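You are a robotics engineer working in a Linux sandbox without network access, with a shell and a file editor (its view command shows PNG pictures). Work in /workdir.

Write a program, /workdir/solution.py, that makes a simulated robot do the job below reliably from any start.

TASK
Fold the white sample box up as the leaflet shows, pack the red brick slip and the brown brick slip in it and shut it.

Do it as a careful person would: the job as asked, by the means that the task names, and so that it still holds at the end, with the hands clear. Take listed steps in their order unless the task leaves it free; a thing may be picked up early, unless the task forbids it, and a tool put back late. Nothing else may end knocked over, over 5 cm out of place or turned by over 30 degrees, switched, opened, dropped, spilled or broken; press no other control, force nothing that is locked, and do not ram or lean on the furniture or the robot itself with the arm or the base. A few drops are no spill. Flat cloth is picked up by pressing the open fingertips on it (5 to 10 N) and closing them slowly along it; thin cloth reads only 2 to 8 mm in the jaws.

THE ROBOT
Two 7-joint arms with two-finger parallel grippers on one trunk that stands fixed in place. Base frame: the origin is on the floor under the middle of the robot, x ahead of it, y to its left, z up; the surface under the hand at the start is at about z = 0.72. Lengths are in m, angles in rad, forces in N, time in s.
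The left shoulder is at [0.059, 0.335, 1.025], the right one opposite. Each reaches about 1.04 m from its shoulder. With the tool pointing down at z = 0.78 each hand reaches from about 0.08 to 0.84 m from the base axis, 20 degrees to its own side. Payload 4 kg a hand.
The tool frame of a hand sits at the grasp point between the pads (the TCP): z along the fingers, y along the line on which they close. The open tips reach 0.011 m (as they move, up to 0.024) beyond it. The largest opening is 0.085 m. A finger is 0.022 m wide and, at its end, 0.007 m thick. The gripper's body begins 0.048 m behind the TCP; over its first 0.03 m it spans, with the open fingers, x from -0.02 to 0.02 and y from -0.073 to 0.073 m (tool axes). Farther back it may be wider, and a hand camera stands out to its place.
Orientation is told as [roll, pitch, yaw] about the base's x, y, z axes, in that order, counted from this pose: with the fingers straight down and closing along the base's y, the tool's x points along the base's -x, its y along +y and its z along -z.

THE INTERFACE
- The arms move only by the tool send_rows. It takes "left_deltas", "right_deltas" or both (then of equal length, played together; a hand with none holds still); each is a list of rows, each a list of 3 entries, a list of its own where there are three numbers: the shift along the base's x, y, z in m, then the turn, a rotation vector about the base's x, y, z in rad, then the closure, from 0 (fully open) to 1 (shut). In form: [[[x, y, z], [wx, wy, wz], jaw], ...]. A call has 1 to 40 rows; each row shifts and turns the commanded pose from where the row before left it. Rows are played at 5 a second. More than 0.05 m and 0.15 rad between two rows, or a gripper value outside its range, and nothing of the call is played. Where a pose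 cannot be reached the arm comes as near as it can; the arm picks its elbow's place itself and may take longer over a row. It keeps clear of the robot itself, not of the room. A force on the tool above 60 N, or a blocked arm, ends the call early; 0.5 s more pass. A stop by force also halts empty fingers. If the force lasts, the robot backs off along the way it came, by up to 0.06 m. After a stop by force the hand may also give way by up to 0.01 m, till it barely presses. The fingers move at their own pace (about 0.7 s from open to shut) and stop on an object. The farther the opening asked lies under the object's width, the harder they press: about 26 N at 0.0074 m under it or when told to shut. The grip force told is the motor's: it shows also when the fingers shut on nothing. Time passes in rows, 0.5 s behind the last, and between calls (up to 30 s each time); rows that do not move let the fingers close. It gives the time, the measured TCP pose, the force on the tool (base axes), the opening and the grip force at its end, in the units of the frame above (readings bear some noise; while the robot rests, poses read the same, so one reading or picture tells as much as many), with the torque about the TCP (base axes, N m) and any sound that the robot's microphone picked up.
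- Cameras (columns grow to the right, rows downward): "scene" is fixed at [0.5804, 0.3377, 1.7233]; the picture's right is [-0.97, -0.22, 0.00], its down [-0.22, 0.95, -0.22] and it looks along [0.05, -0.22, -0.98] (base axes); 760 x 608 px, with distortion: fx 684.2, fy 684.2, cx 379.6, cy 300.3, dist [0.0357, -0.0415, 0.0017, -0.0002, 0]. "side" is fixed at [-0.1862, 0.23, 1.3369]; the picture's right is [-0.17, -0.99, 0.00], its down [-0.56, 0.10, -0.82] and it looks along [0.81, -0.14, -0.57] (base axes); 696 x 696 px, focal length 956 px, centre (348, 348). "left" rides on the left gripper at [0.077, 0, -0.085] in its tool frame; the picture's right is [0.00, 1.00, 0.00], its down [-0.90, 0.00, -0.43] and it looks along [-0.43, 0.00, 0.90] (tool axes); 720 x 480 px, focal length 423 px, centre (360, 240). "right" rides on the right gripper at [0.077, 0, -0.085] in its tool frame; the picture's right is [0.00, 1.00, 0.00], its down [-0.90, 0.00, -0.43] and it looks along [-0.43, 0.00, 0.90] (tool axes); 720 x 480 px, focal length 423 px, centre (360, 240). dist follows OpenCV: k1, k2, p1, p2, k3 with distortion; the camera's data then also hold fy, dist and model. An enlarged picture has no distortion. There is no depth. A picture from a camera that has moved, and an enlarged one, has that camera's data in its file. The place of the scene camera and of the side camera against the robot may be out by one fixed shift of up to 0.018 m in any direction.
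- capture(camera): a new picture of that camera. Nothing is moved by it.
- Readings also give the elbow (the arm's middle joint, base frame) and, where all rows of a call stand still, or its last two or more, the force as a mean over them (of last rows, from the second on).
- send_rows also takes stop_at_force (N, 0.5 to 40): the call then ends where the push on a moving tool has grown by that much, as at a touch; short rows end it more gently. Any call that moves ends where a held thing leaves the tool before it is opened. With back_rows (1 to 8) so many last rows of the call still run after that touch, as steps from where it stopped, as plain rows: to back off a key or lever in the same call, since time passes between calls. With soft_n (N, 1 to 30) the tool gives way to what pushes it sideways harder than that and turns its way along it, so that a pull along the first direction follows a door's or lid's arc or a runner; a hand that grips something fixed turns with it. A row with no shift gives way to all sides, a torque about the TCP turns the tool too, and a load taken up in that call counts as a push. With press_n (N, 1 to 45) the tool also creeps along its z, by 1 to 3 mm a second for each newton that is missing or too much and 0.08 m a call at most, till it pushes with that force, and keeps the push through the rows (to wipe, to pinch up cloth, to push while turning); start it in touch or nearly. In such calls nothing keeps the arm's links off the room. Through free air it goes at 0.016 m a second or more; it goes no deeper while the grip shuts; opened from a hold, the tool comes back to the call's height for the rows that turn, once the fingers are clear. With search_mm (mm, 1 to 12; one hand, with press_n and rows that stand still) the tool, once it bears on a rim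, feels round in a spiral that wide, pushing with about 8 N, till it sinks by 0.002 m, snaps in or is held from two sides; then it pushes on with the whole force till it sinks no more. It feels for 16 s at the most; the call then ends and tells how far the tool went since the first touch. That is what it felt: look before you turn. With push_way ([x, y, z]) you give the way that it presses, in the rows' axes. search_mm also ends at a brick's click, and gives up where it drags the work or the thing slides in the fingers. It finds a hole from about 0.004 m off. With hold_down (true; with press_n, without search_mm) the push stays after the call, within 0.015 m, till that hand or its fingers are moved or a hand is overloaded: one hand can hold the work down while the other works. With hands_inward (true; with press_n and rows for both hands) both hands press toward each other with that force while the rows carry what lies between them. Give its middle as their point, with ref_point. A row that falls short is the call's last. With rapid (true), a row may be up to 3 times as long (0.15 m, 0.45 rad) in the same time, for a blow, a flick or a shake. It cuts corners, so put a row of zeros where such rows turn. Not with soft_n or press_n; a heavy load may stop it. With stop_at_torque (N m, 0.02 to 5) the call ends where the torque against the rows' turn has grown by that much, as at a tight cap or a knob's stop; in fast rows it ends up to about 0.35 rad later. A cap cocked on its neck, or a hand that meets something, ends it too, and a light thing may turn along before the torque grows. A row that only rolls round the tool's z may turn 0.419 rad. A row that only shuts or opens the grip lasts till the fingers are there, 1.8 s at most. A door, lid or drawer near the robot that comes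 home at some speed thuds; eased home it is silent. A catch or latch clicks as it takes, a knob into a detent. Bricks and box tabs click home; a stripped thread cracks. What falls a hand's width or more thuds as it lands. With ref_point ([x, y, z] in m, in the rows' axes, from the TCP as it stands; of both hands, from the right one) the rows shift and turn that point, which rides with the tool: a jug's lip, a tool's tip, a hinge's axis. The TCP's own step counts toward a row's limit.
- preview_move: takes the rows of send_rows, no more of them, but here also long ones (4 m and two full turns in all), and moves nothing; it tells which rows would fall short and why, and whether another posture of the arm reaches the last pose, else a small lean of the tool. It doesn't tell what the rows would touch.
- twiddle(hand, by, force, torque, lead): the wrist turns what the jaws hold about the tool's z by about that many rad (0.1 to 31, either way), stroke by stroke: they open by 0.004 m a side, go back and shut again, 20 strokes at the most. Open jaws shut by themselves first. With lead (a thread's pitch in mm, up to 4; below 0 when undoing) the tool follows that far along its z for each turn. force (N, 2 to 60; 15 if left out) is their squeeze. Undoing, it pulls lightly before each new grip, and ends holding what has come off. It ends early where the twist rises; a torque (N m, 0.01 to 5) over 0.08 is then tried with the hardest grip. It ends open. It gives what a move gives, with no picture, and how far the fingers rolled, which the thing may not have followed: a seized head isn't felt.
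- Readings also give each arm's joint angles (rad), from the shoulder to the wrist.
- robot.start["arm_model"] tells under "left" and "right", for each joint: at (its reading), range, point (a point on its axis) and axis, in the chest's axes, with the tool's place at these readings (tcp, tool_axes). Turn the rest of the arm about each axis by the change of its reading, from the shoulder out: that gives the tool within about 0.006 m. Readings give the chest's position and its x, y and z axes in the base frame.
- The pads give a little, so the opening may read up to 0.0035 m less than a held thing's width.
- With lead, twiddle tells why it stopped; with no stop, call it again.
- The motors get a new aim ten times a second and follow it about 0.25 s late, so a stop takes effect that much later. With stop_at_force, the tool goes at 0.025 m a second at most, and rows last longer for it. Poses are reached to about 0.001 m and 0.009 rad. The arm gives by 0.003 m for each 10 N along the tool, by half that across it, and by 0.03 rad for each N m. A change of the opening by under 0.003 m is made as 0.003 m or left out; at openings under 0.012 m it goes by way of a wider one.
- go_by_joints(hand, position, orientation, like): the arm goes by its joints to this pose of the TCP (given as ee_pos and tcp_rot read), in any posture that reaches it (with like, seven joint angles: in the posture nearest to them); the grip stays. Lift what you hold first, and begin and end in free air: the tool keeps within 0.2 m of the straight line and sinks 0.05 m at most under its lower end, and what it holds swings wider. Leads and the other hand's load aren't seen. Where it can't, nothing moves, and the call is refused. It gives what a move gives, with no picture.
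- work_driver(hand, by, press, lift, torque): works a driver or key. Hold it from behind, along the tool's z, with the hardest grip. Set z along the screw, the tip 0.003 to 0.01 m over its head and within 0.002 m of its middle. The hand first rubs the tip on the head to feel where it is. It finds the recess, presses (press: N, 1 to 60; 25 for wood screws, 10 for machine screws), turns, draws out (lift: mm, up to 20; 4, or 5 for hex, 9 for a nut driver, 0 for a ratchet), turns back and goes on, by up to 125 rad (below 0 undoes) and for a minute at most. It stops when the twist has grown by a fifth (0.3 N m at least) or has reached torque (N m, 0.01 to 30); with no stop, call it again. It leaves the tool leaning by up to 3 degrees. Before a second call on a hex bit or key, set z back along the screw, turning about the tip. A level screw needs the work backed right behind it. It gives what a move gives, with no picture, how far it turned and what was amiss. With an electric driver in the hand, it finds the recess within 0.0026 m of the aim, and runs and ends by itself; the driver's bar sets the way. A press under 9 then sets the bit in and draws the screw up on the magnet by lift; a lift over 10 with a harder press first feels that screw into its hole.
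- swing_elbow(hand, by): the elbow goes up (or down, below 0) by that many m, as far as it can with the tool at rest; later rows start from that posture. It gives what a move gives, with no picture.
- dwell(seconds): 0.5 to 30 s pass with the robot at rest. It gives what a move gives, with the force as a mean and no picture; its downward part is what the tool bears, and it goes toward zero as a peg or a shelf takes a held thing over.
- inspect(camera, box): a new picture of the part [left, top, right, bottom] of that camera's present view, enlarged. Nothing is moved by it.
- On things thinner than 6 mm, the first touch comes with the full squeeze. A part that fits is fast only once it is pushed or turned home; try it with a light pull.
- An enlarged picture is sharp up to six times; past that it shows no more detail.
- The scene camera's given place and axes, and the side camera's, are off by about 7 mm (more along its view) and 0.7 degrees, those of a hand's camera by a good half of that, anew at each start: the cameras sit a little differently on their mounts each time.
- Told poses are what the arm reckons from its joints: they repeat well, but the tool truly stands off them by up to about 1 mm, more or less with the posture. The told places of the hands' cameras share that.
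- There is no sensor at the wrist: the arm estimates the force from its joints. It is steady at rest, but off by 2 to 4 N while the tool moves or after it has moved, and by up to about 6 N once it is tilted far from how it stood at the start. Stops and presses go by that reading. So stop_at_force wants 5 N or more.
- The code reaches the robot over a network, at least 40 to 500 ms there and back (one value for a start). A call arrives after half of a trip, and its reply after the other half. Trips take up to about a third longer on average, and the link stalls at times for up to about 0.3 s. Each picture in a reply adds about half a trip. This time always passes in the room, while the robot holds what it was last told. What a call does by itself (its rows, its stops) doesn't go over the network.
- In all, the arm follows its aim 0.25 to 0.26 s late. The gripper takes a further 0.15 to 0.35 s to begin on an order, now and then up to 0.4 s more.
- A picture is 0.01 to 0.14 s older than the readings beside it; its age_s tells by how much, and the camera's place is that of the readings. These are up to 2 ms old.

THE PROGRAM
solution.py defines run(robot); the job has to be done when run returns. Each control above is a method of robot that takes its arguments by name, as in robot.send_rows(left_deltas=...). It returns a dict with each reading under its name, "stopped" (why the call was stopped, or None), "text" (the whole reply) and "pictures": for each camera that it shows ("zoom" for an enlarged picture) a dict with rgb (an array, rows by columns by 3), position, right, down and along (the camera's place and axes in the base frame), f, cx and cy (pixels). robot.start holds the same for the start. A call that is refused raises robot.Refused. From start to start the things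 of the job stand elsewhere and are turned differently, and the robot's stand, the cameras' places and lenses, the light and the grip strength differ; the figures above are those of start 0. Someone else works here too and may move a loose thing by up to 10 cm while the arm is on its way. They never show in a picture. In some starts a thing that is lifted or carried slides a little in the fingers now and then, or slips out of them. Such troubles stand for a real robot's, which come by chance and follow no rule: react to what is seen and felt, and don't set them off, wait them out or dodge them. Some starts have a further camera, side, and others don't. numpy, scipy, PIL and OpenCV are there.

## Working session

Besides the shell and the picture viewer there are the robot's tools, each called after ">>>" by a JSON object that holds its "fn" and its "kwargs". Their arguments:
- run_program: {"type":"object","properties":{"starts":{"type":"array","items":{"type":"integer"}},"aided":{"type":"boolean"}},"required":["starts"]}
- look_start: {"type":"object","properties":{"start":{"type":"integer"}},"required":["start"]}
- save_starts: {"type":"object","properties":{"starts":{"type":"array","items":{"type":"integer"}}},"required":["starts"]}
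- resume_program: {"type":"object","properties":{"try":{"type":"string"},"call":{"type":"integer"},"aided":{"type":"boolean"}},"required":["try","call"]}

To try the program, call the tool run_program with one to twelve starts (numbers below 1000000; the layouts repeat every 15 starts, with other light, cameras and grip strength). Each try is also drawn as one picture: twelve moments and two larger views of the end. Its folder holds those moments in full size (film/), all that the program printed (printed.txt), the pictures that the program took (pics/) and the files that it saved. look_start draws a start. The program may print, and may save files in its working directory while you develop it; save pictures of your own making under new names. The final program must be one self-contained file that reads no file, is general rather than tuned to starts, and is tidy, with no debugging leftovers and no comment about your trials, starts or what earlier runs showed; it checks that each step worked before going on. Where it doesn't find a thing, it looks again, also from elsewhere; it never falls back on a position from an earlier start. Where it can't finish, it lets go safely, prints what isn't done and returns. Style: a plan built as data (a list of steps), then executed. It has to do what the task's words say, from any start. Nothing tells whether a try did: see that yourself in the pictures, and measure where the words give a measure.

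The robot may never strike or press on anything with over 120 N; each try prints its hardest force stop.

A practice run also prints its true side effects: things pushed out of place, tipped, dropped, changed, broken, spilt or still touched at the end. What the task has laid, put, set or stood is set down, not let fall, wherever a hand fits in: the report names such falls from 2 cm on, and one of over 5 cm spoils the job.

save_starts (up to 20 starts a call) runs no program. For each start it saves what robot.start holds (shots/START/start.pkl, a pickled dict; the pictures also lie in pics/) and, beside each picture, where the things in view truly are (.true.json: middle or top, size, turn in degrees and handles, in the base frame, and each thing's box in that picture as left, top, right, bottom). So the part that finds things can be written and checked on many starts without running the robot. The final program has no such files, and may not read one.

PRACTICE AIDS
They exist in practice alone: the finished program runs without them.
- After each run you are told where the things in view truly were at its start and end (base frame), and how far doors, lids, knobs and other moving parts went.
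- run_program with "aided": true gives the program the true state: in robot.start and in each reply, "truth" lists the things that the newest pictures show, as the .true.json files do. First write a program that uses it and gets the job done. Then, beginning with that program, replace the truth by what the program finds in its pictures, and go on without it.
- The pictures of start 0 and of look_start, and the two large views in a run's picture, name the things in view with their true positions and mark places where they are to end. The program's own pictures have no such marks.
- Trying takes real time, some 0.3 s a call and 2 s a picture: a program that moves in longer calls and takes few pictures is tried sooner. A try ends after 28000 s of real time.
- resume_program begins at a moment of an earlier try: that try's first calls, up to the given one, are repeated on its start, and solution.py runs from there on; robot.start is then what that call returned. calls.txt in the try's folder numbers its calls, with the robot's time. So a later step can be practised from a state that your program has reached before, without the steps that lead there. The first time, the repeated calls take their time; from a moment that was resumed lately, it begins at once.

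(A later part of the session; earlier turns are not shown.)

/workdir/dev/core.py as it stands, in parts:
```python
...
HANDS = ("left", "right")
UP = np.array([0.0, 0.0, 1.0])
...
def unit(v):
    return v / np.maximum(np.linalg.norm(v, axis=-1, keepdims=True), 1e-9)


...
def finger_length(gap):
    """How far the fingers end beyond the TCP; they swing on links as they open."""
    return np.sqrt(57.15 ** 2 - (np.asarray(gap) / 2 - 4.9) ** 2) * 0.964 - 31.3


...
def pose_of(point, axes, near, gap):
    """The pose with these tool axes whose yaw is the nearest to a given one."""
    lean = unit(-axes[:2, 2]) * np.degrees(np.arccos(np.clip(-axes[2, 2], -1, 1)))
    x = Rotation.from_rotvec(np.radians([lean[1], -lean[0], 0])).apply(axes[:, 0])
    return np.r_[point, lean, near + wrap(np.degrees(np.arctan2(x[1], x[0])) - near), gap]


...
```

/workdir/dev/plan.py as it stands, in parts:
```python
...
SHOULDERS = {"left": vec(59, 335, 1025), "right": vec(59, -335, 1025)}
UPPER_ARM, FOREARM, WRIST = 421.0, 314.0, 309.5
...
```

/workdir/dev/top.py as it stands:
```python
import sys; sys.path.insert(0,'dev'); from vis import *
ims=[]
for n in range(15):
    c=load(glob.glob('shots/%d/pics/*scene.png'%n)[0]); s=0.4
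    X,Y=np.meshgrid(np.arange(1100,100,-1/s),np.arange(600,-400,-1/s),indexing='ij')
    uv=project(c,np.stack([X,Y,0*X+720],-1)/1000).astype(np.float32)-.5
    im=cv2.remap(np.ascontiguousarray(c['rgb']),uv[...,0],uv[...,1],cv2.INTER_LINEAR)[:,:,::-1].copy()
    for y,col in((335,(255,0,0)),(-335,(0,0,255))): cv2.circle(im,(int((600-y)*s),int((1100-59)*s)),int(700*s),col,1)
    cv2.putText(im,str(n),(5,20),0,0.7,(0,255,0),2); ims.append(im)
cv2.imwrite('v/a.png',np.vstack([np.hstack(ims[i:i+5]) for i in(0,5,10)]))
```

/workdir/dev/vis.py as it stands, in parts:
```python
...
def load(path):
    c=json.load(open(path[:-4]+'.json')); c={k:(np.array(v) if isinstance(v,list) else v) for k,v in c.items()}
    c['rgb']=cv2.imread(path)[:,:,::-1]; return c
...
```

```bash
cd /workdir
cp dev/job.py dev/job_054.bak; python3 dev/top.py
```

```text
(no output)
```

View /workdir/v/a.png

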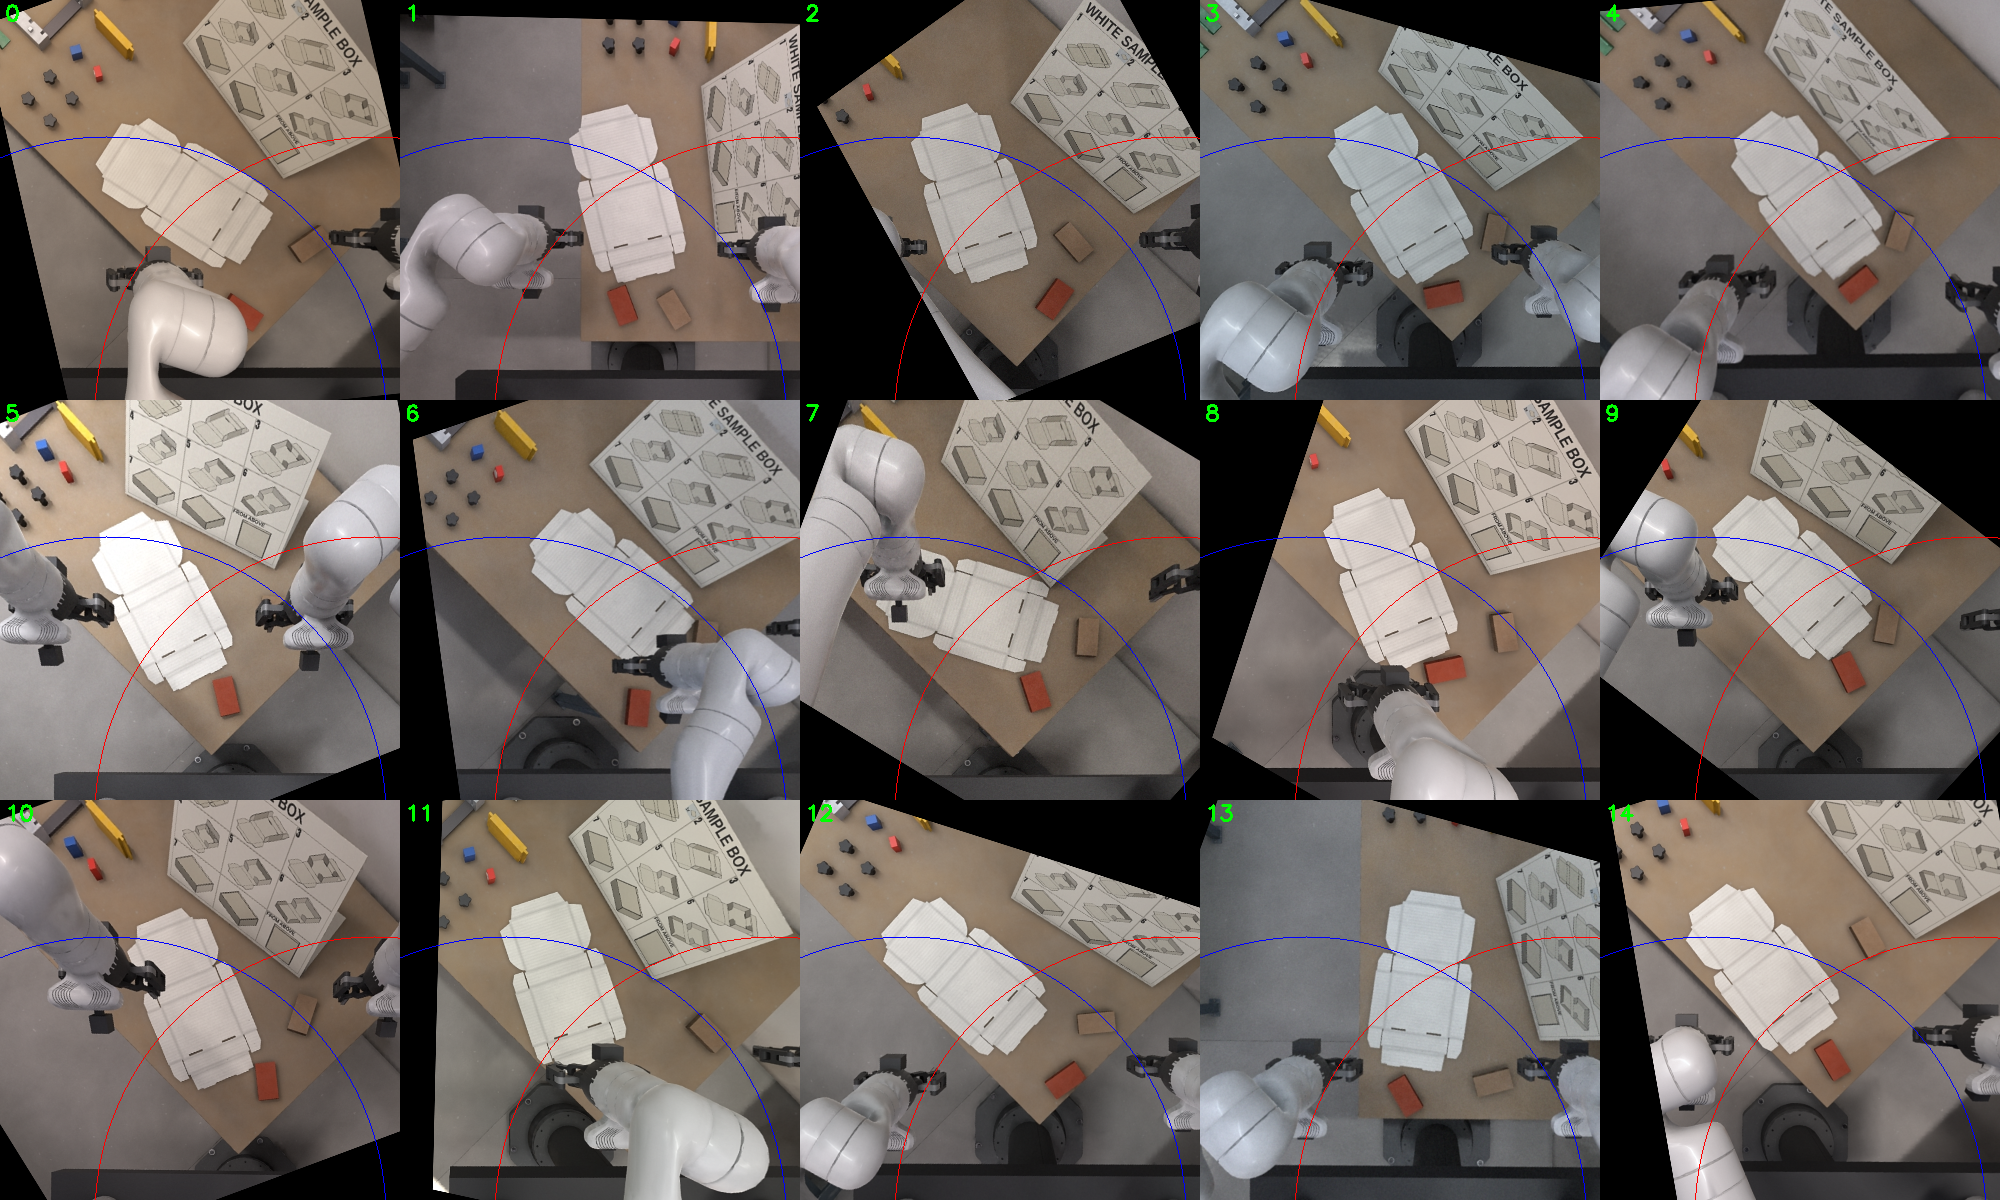

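```bash
cd /workdir; cat > dev/sw.py <<'E'
import sys,glob,pickle,json; sys.path.insert(0,'.'); import numpy as np; from solution import *
np.set_printoptions(precision=0,suppress=True,linewidth=170)
def info(hand,pos,rot,j,el):
    axes=Rotation.from_euler('xyz',rot).as_matrix()@np.diag([-1.,1,-1]); p=pose_of(1000*np.array(pos)+axes[:,2]*finger_length(0),axes,0,0)
    w=1000*np.array(pos)-WRIST*axes[:,2]; line=unit(w-SHOULDERS[hand]); rise=unit(UP-line*line[2]); e=1000*np.array(el)-SHOULDERS[hand]
    sw=np.degrees(np.arctan2(e@np.cross(rise,line),e@rise))*(1 if hand=='left' else -1)
    return p,sw,np.degrees(j),np.linalg.norm(w-SHOULDERS[hand])
if __name__=='__main__':
  for n in range(15):
    s=pickle.load(open('shots/%d/start.pkl'%n,'rb'))
    T={t['name']:t for f in glob.glob('shots/%d/pics/*.true.json'%n) for t in json.load(open(f))['things']}
    c=s['pictures']['scene']
    print(n,'cam',c['position']*1000,c['rgb'].shape[:2],'f%.0f'%c['f'],'side' in s['pictures'],T['white sample box']['size'],T['white sample box']['foot_top_z'][0],*[ '%s %s sw%.0f j7 %.0f'%(h[0],i[0][[0,1,2,5]],i[1],i[2][6]) for h in HANDS for i in [info(h,*[s[h+k] for k in('_ee_pos','_tcp_rot','_joint angles','_elbow')])]])
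  D=np.vstack([np.loadtxt(f,ndmin=2) for f in sorted(glob.glob('runs/*/joints.txt'))])
  for k,h in enumerate(HANDS):
    seen=set()
    for r in D[:,16*k:16*k+16]:
        p,sw,j,span=info(h,r[:3],r[3:6],r[6:13],r[13:]); key=tuple(np.round(p[[0,1,3,4,5]]/[120,120,15,15,40]))
        if key in seen: continue
        seen.add(key); print(h[0],p[:6],'sw %.0f span %.0f'%(sw,span),j)
E
python3 dev/sw.py
```

```text
0 cam [ 580.  338. 1723.] (608, 760) f684 True [0.163, 0.148, 0.003] 0.72 l [ 473.  269. 1029. -180.] sw12 j7 163 r [ 527. -135.  942.  180.] sw21 j7 142
1 cam [ 518.  -18. 1686.] (608, 760) f559 True [0.163, 0.148, 0.003] 0.72 l [517. 168. 963. 180.] sw27 j7 140 r [ 499. -215.  979. -180.] sw33 j7 140
2 cam [ 507.  260. 1708.] (608, 760) f811 True [0.163, 0.148, 0.003] 0.72 l [ 518.  358.  930. -180.] sw-40 j7 -143 r [ 522. -151.  994. -180.] sw22 j7 144
3 cam [ 650.   57. 1691.] (608, 760) f533 True [0.163, 0.148, 0.003] 0.72 l [ 505.  203. 1000.  180.] sw27 j7 145 r [ 522. -152.  931. -180.] sw26 j7 139
4 cam [ 741.   20. 1689.] (608, 760) f493 True [0.163, 0.148, 0.003] 0.72 l [ 508.  192. 1010. -180.] sw23 j7 147 r [ 493. -231. 1027.  180.] sw30 j7 145
5 cam [ 258.   51. 1675.] (608, 760) f572 True [0.163, 0.148, 0.003] 0.72 l [ 457.  295. 1013. -180.] sw22 j7 157 r [ 453.  -80. 1004. -180.] sw14 j7 138
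6 cam [ 446.  584. 1981.] (608, 760) f811 True [0.163, 0.148, 0.003] 0.72 l [ 436.  147. 1024. -180.] sw16 j7 142 r [ 507. -195.  948. -180.] sw27 j7 142
7 cam [ 260.  237. 1670.] (608, 760) f637 True [0.163, 0.148, 0.003] 0.72 l [ 542.  316.  936. -180.] sw22 j7 161 r [ 513. -178.  975. -180.] sw28 j7 141
8 cam [ 705.  360. 1670.] (608, 760) f665 True [0.163, 0.148, 0.003] 0.72 l [ 492.  230. 1004. -180.] sw20 j7 152 r [ 509. -191. 1022. -180.] sw32 j7 141
9 cam [ 398.  186. 1670.] (608, 760) f685 True [0.163, 0.148, 0.003] 0.72 l [ 543.  314.  970. -180.] sw31 j7 156 r [ 496. -220.  952. -180.] sw27 j7 144
10 cam [ 295.  -41. 1639.] (608, 760) f587 True [0.163, 0.148, 0.003] 0.72 l [ 513.  180. 1006. -180.] sw25 j7 144 r [ 529. -248.  938. -180.] sw36 j7 142
11 cam [ 612.  437. 1678.] (608, 760) f679 True [0.163, 0.148, 0.003] 0.72 l [ 495.  224. 1020.  180.] sw17 j7 154 r [ 511. -185.  933. -180.] sw29 j7 139
12 cam [ 660.   69. 1751.] (608, 760) f627 True [0.163, 0.148, 0.003] 0.72 l [ 477.  260.  982. -180.] sw24 j7 151 r [ 504. -204.  966. -180.] sw26 j7 144
13 cam [ 647.    9. 1729.] (608, 760) f563 True [0.163, 0.148, 0.003] 0.72 l [ 503.  206.  998. -180.] sw42 j7 134 r [ 505. -201.  991. -180.] sw31 j7 141
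14 cam [ 596.  287. 1701.] (608, 760) f659 True [0.163, 0.148, 0.003] 0.72 l [ 517.  354.  982. -180.] sw-27 j7 -155 r [ 534.  -98.  983. -180.] sw19 j7 143
l [ 598.  146.  737.   -6.   10. -120.] sw 10 span 521 [  7.  50. -12.  91.   1.  32. 105.]
l [ 600.  146.  723.   -8.   10. -120.] sw 10 span 509 [  6.  50. -12.  94.   2.  26. 105.]
l [514. 203. 735.   9.  15. -34.] sw -2 span 510 [  7.  49.   4.  94. -26.  49.  49.]
l [566. 166. 726.   8.  16. -34.] sw -3 span 561 [ 10.  54.   5.  82. -26.  53.  45.]
l [683. 220. 733.  -2.   2.  56.] sw -27 span 621 [ 24.  61.  33.  67. -36.  59. -43.]
l [646. 169. 725.  -2.   3.  56.] sw -26 span 594 [ 30.  59.  32.  74. -37.  54. -45.]
l [649. 204. 733.   0.   1.  55.] sw -27 span 607 [ 27.  60.  33.  71. -35.  59. -44.]
l [543.  53. 873.   1.   1.  55.] sw -26 span 589 [ 49.  44.  38.  76. -29.  69. -64.]
l [527.  30. 863.   1.   1.  55.] sw -26 span 585 [ 52.  45.  37.  77. -29.  68. -66.]
l [637. 188. 764.  -9.   2. -35.] sw -8 span 551 [ 21.  48.  13.  85. -15.  40.  32.]
l [628. 173. 799. -22. -17. -37.] sw -26 span 519 [51. 49. 36. 93. -2. 32. 11.]
l [617. 157. 831. -29. -26. -38.] sw -37 span 518 [66. 54. 49. 94.  1. 35.  1.]
l [634. 183. 775. -17. -10. -36.] sw -18 span 526 [38. 48. 26. 91. -7. 32. 20.]
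l [513. 203. 734.   7.  13. -34.] sw -3 span 500 [  9.  47.   5.  96. -24.  45.  47.]
l [566. 166. 729.   7.  13. -34.] sw -4 span 557 [ 12.  53.   6.  83. -24.  52.  42.]
r [723.  62. 735.  -9. -16. -34.] sw -14 span 686 [ 32.  69.  17.  44. -31.  55. -46.]
r [622. 106. 742.   0. -32. -60.] sw -6 span 623 [ 28.  62.   8.  66. -50.  49. -52.]
r [625. 103. 728.  -3. -33. -60.] sw -3 span 608 [ 27.  63.   5.  70. -53.  43. -47.]
r [592.  84. 740.   0. -22. -60.] sw -10 span 610 [ 35.  59.  14.  70. -42.  49. -61.]
r [ 504. -118.  777.    1.  -13. -125.] sw -21 span 479 [  37.   43.   32.  102.  -48.   49. -103.]
r [531. -53. 761.  11. -19. -30.] sw -5 span 564 [ 22.  52.   8.  82. -33.  57. -26.]
r [ 505. -114.  778.   10.  -14. -125.] sw -22 span 528 [  34.   48.   32.   91.  -44.   63. -107.]
r [588.  86. 724.  -8. -11. -60.] sw -17 span 600 [ 47.  59.  22.  73. -35.  42. -72.]
r [585.  84. 735.  -8. -11. -60.] sw -18 span 599 [ 48.  58.  23.  73. -36.  43. -72.]
```

```bash
cd /workdir; ls; ls dev; wc -l dev/*.py; cat dev/core.py
```

```text
dev
pics
runs
shots
solution.py
start0
v
b.sh
core.py
dbg.py
e1.py
e10.py
e2.py
e3.py
e4.py
e5.py
e6.py
e7.py
e8.py
e9.py
ex.py
fake.py
fitc.py
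geo.py
job.py
job_054.bak
job_iwcrease.bak
job_wtcrease.bak
lib0.py
m.py
maps.py
model.py
off.py
plan.py
poses.pkl
sheet.py
sw.py
top.py
truth.py
vis.py
  170 dev/core.py
   26 dev/dbg.py
   24 dev/e1.py
   10 dev/e10.py
    8 dev/e2.py
    6 dev/e3.py
    4 dev/e4.py
    4 dev/e5.py
   17 dev/e6.py
    9 dev/e7.py
    6 dev/e8.py
    6 dev/e9.py
   18 dev/ex.py
   19 dev/fake.py
   25 dev/fitc.py
   25 dev/geo.py
  543 dev/job.py
   50 dev/lib0.py
   11 dev/m.py
   14 dev/maps.py
   91 dev/model.py
   10 dev/off.py
   65 dev/plan.py
   20 dev/sheet.py
   20 dev/sw.py
   10 dev/top.py
   36 dev/truth.py
   16 dev/vis.py
 1263 total
import re

import numpy as np
import cv2
from scipy.spatial.transform import Rotation

HANDS = ("left", "right")
UP = np.array([0.0, 0.0, 1.0])


def vec(*values):
    return np.array(values, float)


def unit(v):
    return v / np.maximum(np.linalg.norm(v, axis=-1, keepdims=True), 1e-9)


def heading(degrees):
    a = np.radians(degrees)
    return np.stack([np.cos(a), np.sin(a), np.zeros_like(a)], -1)


def turn(axis, degrees):
    return Rotation.from_rotvec(np.asarray(axis, float) * np.radians(degrees)).as_matrix()


def wrap(degrees):
    return (degrees + 180.0) % 360.0 - 180.0


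# ---------------------------------------------------------------- the hand
# A pose is [x, y, z, lean x, lean y, yaw, gap]: the point between the ends of the fingers, the way
# in which the hand leans from there, the side on which its camera stands, and the jaws' opening.

OPEN = 85.0
FINGER_WIDTH, FINGER_THICKNESS = 22.0, 7.0
JOINT_STIFFNESS = vec(875, 875, 875, 875, 330, 330, 330)


def finger_length(gap):
    """How far the fingers end beyond the TCP; they swing on links as they open."""
    return np.sqrt(57.15 ** 2 - (np.asarray(gap) / 2 - 4.9) ** 2) * 0.964 - 31.3


def tool_axes(pose):
    pose = np.asarray(pose, float)
    flat = pose.reshape(-1, 7)
    x = heading(flat[:, 5])
    upright = np.stack([x, np.cross(-UP, x), np.broadcast_to(-UP, x.shape)], -1)
    lean = np.radians(np.stack([-flat[:, 4], flat[:, 3], 0 * flat[:, 3]], -1))
    return (Rotation.from_rotvec(lean).as_matrix() @ upright).reshape(pose.shape[:-1] + (3, 3))


def pose_of(point, axes, near, gap):
    """The pose with these tool axes whose yaw is the nearest to a given one."""
    lean = unit(-axes[:2, 2]) * np.degrees(np.arccos(np.clip(-axes[2, 2], -1, 1)))
    x = Rotation.from_rotvec(np.radians([lean[1], -lean[0], 0])).apply(axes[:, 0])
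    return np.r_[point, lean, near + wrap(np.degrees(np.arctan2(x[1], x[0])) - near), gap]


def swung(pose, centre, rotation):
    return pose_of(centre + rotation @ (pose[:3] - centre), rotation @ tool_axes(pose), pose[5], pose[6])


def tcp_of(pose):
    return pose[..., :3] - tool_axes(pose)[..., 2] * finger_length(pose[..., 6:7])


def tip_corners(pose):
    """Corners of the end of the shut fingers, from the pose's point."""
    corners = vec(*[(i * FINGER_WIDTH / 2, j * FINGER_THICKNESS, 0) for i in (-1, 1) for j in (-1, 1)])
    return corners @ tool_axes(pose).T


def placed(pose, point):
    return np.r_[point, pose[3:]]


def shifted(pose, by):
    return placed(pose, pose[:3] + by)


def gapped(pose, gap):
    return np.r_[pose[:6], gap]


class Arms:
    """Moves the hands along lists of poses and keeps what they last read."""

    def __init__(self, robot):
        self.robot = robot
        self.reply = robot.start
        self.aim, self.clicks = {}, 0
        self.settle(*HANDS)

    def pose(self, hand):
        axes = Rotation.from_euler("xyz", self.reply[hand + "_tcp_rot"]).as_matrix() @ np.diag([-1.0, 1.0, -1.0])
        tcp = 1000 * vec(*self.reply[hand + "_ee_pos"])
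        gap = self.aim[hand][6] if hand in self.aim else min(self.width(hand), OPEN)
        roll = np.degrees(self.reply[hand + "_joint angles"][6])
        near = self.aim[hand][5] if hand in self.aim else (-roll if hand == "left" else roll)
        return pose_of(tcp + axes[:, 2] * finger_length(gap), axes, near, gap)

    def force(self, hand):
        return vec(*self.reply[hand + "_contact_force"])

    def width(self, hand):
        return 1000 * self.reply[hand + "_width"]

    def give(self, hand):
        """How far the finger ends yield to a force on them, in mm per N."""
        model = self.robot.start["arm_model"][hand]
        points, axes = np.array(model["point"] + [model["tcp"]]), unit(np.array(model["axis"]))
        for i, change in enumerate(vec(*self.reply[hand + "_joint angles"]) - model["at"]):
            rotation = turn(axes[i], np.degrees(change))
            points[i + 1:] = (points[i + 1:] - points[i]) @ rotation.T + points[i]
            axes[i + 1:] = axes[i + 1:] @ rotation.T
        along = tool_axes(self.aim[hand])[:, 2]
        levers = np.cross(axes, points[7] + along * finger_length(0) / 1000 - points[:7])
        return 1000 * levers.T @ (levers / JOINT_STIFFNESS[:, None]) + 0.25 * np.outer(along, along)

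    def settle(self, *hands):
        """Counts further moves from where the hands stand."""
        for hand in hands:
            self.aim[hand] = self.pose(hand)

    @staticmethod
    def samples(start, ways, step):
        """The poses at the rows' ends; both hands come to their next goals together."""
        poses = {hand: [start[hand]] for hand in ways}
        for goals in zip(*ways.values()):
            legs = [(poses[hand][-1], goal) for hand, goal in zip(ways, goals)]
            length = max(np.linalg.norm(tcp_of(b) - tcp_of(a)) for a, b in legs)
            angle = max(np.linalg.norm((b - a)[3:5]) + abs(b[5] - a[5]) for a, b in legs)
            count = int(np.ceil(max(length / step, angle / 8.3, 1e-3)))
            for hand, (a, b) in zip(ways, legs):
                poses[hand] += [a + (b - a) * (i + 1) / count for i in range(count)]
        return {hand: np.array(p) for hand, p in poses.items()}

    @staticmethod
    def rows(poses):
        axes = tool_axes(poses)
        shifts = np.diff(tcp_of(poses), axis=0) / 1000
        turns = Rotation.from_matrix(axes[1:] @ axes[:-1].transpose(0, 2, 1)).as_rotvec()
        jaws = np.clip(1 - poses[1:, 6] / OPEN, 0, 1)
        return [[s.tolist(), t.tolist(), float(j)] for s, t, j in zip(shifts, turns, jaws)]

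    def move(self, ways, step=40.0, insist=3, **options):
        """Plays the ways of one hand or both; tells whether they were played to their ends.

        insist: how often to go on where card has only slipped along between the jaws.
        """
        poses = self.samples(self.aim, ways, step)
        count = max(len(p) for p in poses.values())
        for first in range(0, count - 1, 40):
            part = {hand: p[first:first + 41] for hand, p in poses.items()}
            self.reply = self.robot.send_rows(**{h + "_deltas": self.rows(p) for h, p in part.items()}, **options)
            self.aim.update({hand: p[-1] for hand, p in part.items()})
            self.clicks += self.reply["text"].count("click")
            stop = self.reply["stopped"] or ""
            if stop or "as far as the arm can" in self.reply["text"]:
                aim, row = dict(self.aim), re.search(r"row (\d+)", stop)
                self.settle(*(HANDS if stop else ways))
                if not insist or "left the tool" not in stop:
                    return False
                done = min(first + int(row.group(1)) if row else first + 40, count - 1)
                rest = {h: list(poses[h][done:]) if h in poses else [aim[h]] * (count - done) for h in HANDS}
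                return self.move(rest, step * 1.01, insist - 1, **options)
        return True
```

```bash
cd /workdir; cat dev/model.py dev/plan.py
```

```text
# ---------------------------------------------------------------- the box
# The box's frame: origin on the table under the middle of the floor, y toward the lid, x to the right.
# Each panel: its parent, the way out from its hinge, the hinge's distance that way, its flat outline.

CARD = 3.0
CREASE = 250.0


def mirrored(outline):
    return [(-x, y) for x, y in reversed(outline)]


def symmetric(half):
    return half + mirrored(half)


SIDE = [(81.5, -70.6), (121, -70.6), (121, 70.6), (81.5, 70.6)]
FRONT_EAR = [(84.5, -70.6), (84.5, -119.5), (110, -119.5), (119, -99.5), (119, -70.6)]
BACK_EAR = [(84.5, 70.6), (119, 70.6), (119, 95), (110, 115), (84.5, 115)]
WING = [(77.2, 117), (88, 120), (98, 128), (104.5, 139), (107, 152), (107, 232), (77.2, 243)]
PANELS = {
    "floor": (None, None, None, symmetric([(81.5, -74), (81.5, 74)])),
    "right side": ("floor", (1, 0), 81.5, SIDE),
    "left side": ("floor", (-1, 0), 81.5, mirrored(SIDE)),
    "right front ear": ("right side", (0, -1), 70.6, FRONT_EAR),
    "left front ear": ("left side", (0, -1), 70.6, mirrored(FRONT_EAR)),
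    "right back ear": ("right side", (0, 1), 70.6, BACK_EAR),
    "left back ear": ("left side", (0, 1), 70.6, mirrored(BACK_EAR)),
    "front wall": ("floor", (0, -1), 74.0, symmetric([(83.5, -113.3), (83.5, -74)])),
    "wall top": ("front wall", (0, -1), 113.3, symmetric([(79, -120), (79, -113.3)])),
    "inner wall": ("wall top", (0, -1), 120.0,
                   symmetric([(28, -156.5), (30, -159.5), (59, -159.5), (61, -156.5), (76, -156.5), (79, -120)])),
    "back wall": ("floor", (0, 1), 74.0, symmetric([(81.5, 74), (81.5, 113.2)])),
    "lid": ("back wall", (0, 1), 113.2, symmetric([(77.2, 113.2), (77.2, 251.2)])),
    "right lid wing": ("lid", (1, 0), 77.2, WING),
    "left lid wing": ("lid", (-1, 0), 77.2, mirrored(WING)),
    "lid flap": ("lid", (0, 1), 251.2, symmetric([(71, 251.2), (60, 281)])),
}


def along_outline(outline, spacing):
    """Points spread along a closed outline, and the outward normals there."""
    corners = np.array(outline, float)
    points, normals = [], []
    for a, b in zip(corners, np.roll(corners, -1, 0)):
        count = max(int(np.linalg.norm(b - a) / spacing + 0.5), 1)
        points += [a + (b - a) * (i + 0.5) / count for i in range(count)]
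        normals += [unit(vec(b[1] - a[1], a[0] - b[0]))] * count
    return np.array(points), np.array(normals)


class Box:
    """Where the box lies and how far each panel is folded."""

    def __init__(self, origin, yaw, angles=None):
        self.origin, self.yaw = np.array(origin, float), float(yaw)
        self.angles = dict.fromkeys(PANELS, 0.0)
        self.angles.update(angles or {})

    def copy(self, angles=None):
        return Box(self.origin, self.yaw, {**self.angles, **(angles or {})})

    def way(self, x, y, z=0.0):
        return turn(UP, self.yaw) @ vec(x, y, z)

    def at(self, x, y, z=0.0):
        return self.origin + self.way(x, y, z)

    def local(self, points):
        return (points - self.origin) @ turn(UP, self.yaw)

    def frame(self, name):
        """Rotation and shift that take a panel's flat points (z = 0 in mid-card) into the room."""
        parent, out, distance, _ = PANELS[name]
        if parent is None:
            return turn(UP, self.yaw), self.origin + UP * CARD / 2
        rotation, shift = self.frame(parent)
        hinge = vec(*out, 0) * distance
        fold = turn((out[1], -out[0], 0), self.angles[name])
        return rotation @ fold, shift + rotation @ (hinge - fold @ hinge)

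    def on(self, name, points, height=0.0):
        rotation, shift = self.frame(name)
        return np.asarray(points, float) @ rotation[:, :2].T + rotation[:, 2] * height + shift

    def standing(self):
        """Points along all edges that stand off the table."""
        points = np.vstack([self.on(name, along_outline(panel[3], 14)[0]) for name, panel in PANELS.items()])
        return points[points[:, 2] > self.origin[2] + 8]


# ---------------------------------------------------------------- room for the arms
# Balls that cover a hand, as x, y, z from the TCP and radius; those off the middle in y move with the jaws.

SHOULDERS = {"left": vec(59, 335, 1025), "right": vec(59, -335, 1025)}
UPPER_ARM, FOREARM, WRIST = 421.0, 314.0, 309.5
FINGER_BALLS = [(0, 4, 12, 12), (0, 6, -6, 13), (0, 16, -26, 17), (0, 34, -44, 17), (0, 48, -62, 17)]
BODY_BALLS = [(0, 0, -62, 30), (0, 0, -95, 44), (0, 0, -135, 46), (0, 0, -180, 48), (0, 0, -225, 48), (0, 0, -268, 50),
              (0, 0, -310, 54), (80, 0, -90, 27), (55, 0, -108, 18), (56, 26, -165, 26), (56, -26, -165, 26),
              (-50, 0, -105, 22), (-50, 0, -125, 22)]
BALLS = np.array([(x, s * y, z, r) for x, y, z, r in FINGER_BALLS for s in (1, -1)] + BODY_BALLS, float)
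SPREAD = np.array([s * k for k in (0.5, 0.5, 0.45, 0.28, 0.12) for s in (1, -1)] + [0] * len(BODY_BALLS))
WRIST_BALL = 2 * len(FINGER_BALLS) + 6
RADII = np.r_[BALLS[:, 3], [50] * 4]


def posture(hand, poses):
    """For each pose: the centres of the balls that cover hand and forearm, and the arm's ease there (below 0: none)."""
    axes, tcp = tool_axes(poses), tcp_of(poses)
    along = axes[..., 2]
    wrist = tcp - WRIST * along
    line = wrist - SHOULDERS[hand]
    span = np.linalg.norm(line, axis=-1, keepdims=True)
    ahead = np.clip((span ** 2 + UPPER_ARM ** 2 - FOREARM ** 2) / (2 * span), 0, UPPER_ARM)
    rise = unit(UP - unit(line) * unit(line)[..., 2:])
    elbow = SHOULDERS[hand] + unit(line) * ahead + rise * np.sqrt(UPPER_ARM ** 2 - ahead ** 2)
    forearm = unit(wrist - elbow)
    bend = np.degrees(np.arccos(np.clip((forearm * along).sum(-1), -1, 1)))
    knuckle = np.cross(unit(line), rise)
    hinge = unit(np.cross(along, forearm) + 0.25 * knuckle * np.sign((np.cross(along, forearm) * knuckle).sum(-1, keepdims=True)))
    hinge *= np.sign((hinge * knuckle).sum(-1, keepdims=True))
    roll = np.degrees(np.arctan2((hinge * axes[..., 0]).sum(-1), (hinge * axes[..., 1]).sum(-1)))
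    twist = poses[..., 5] - np.degrees(np.arctan2(line[..., 1], line[..., 0]))
    ease = np.min([(712 - span[..., 0]) / 2, span[..., 0] - 330, 106 - bend, 158 - abs(roll), 165 - abs(twist)], 0)
    local = BALLS[:, :3] + SPREAD[:, None] * vec(0, 1, 0) * poses[..., None, 6:7]
    balls = tcp[..., None, :] + np.einsum("...ij,...kj->...ki", axes, local)
    arm = wrist[..., None, :] + (elbow - wrist)[..., None, :] * vec(0.2, 0.45, 0.7, 1)[:, None]
    return np.concatenate([balls, arm], -2), ease


def distances(a, b):
    """Between all points of a and all of b, over their last but one axes."""
    squares = (a * a).sum(-1)[..., :, None] + (b * b).sum(-1)[..., None, :] - 2 * a @ np.swapaxes(b, -1, -2)
    return np.sqrt(np.maximum(squares, 0))


def room_between(balls, others):
    return (distances(balls, others) - RADII[:, None] - RADII).min((-1, -2))


def room_from(points, balls, skip=0):
    if not len(points):
        return np.full(balls.shape[:-2], 999.0)
    return (distances(balls[..., skip:, :], points).min(-1) - RADII[skip:]).min(-1)


def stances(leans, yaws, gap=0.0):
    """Poses without a place, for all leans and all yaws and their full turns."""
    yaws = [wrap(yaw) + more for yaw in yaws for more in (-360, 0, 360) if abs(wrap(yaw) + more) < 215]
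    return np.array([(0, 0, 0, lean[0], lean[1], yaw, gap) for lean in leans for yaw in yaws], float)


def leans_around(sizes, count=12):
    return [size * heading(a) for size in sizes for a in (np.arange(count) * 360.0 / count if size else [0.0])]
```

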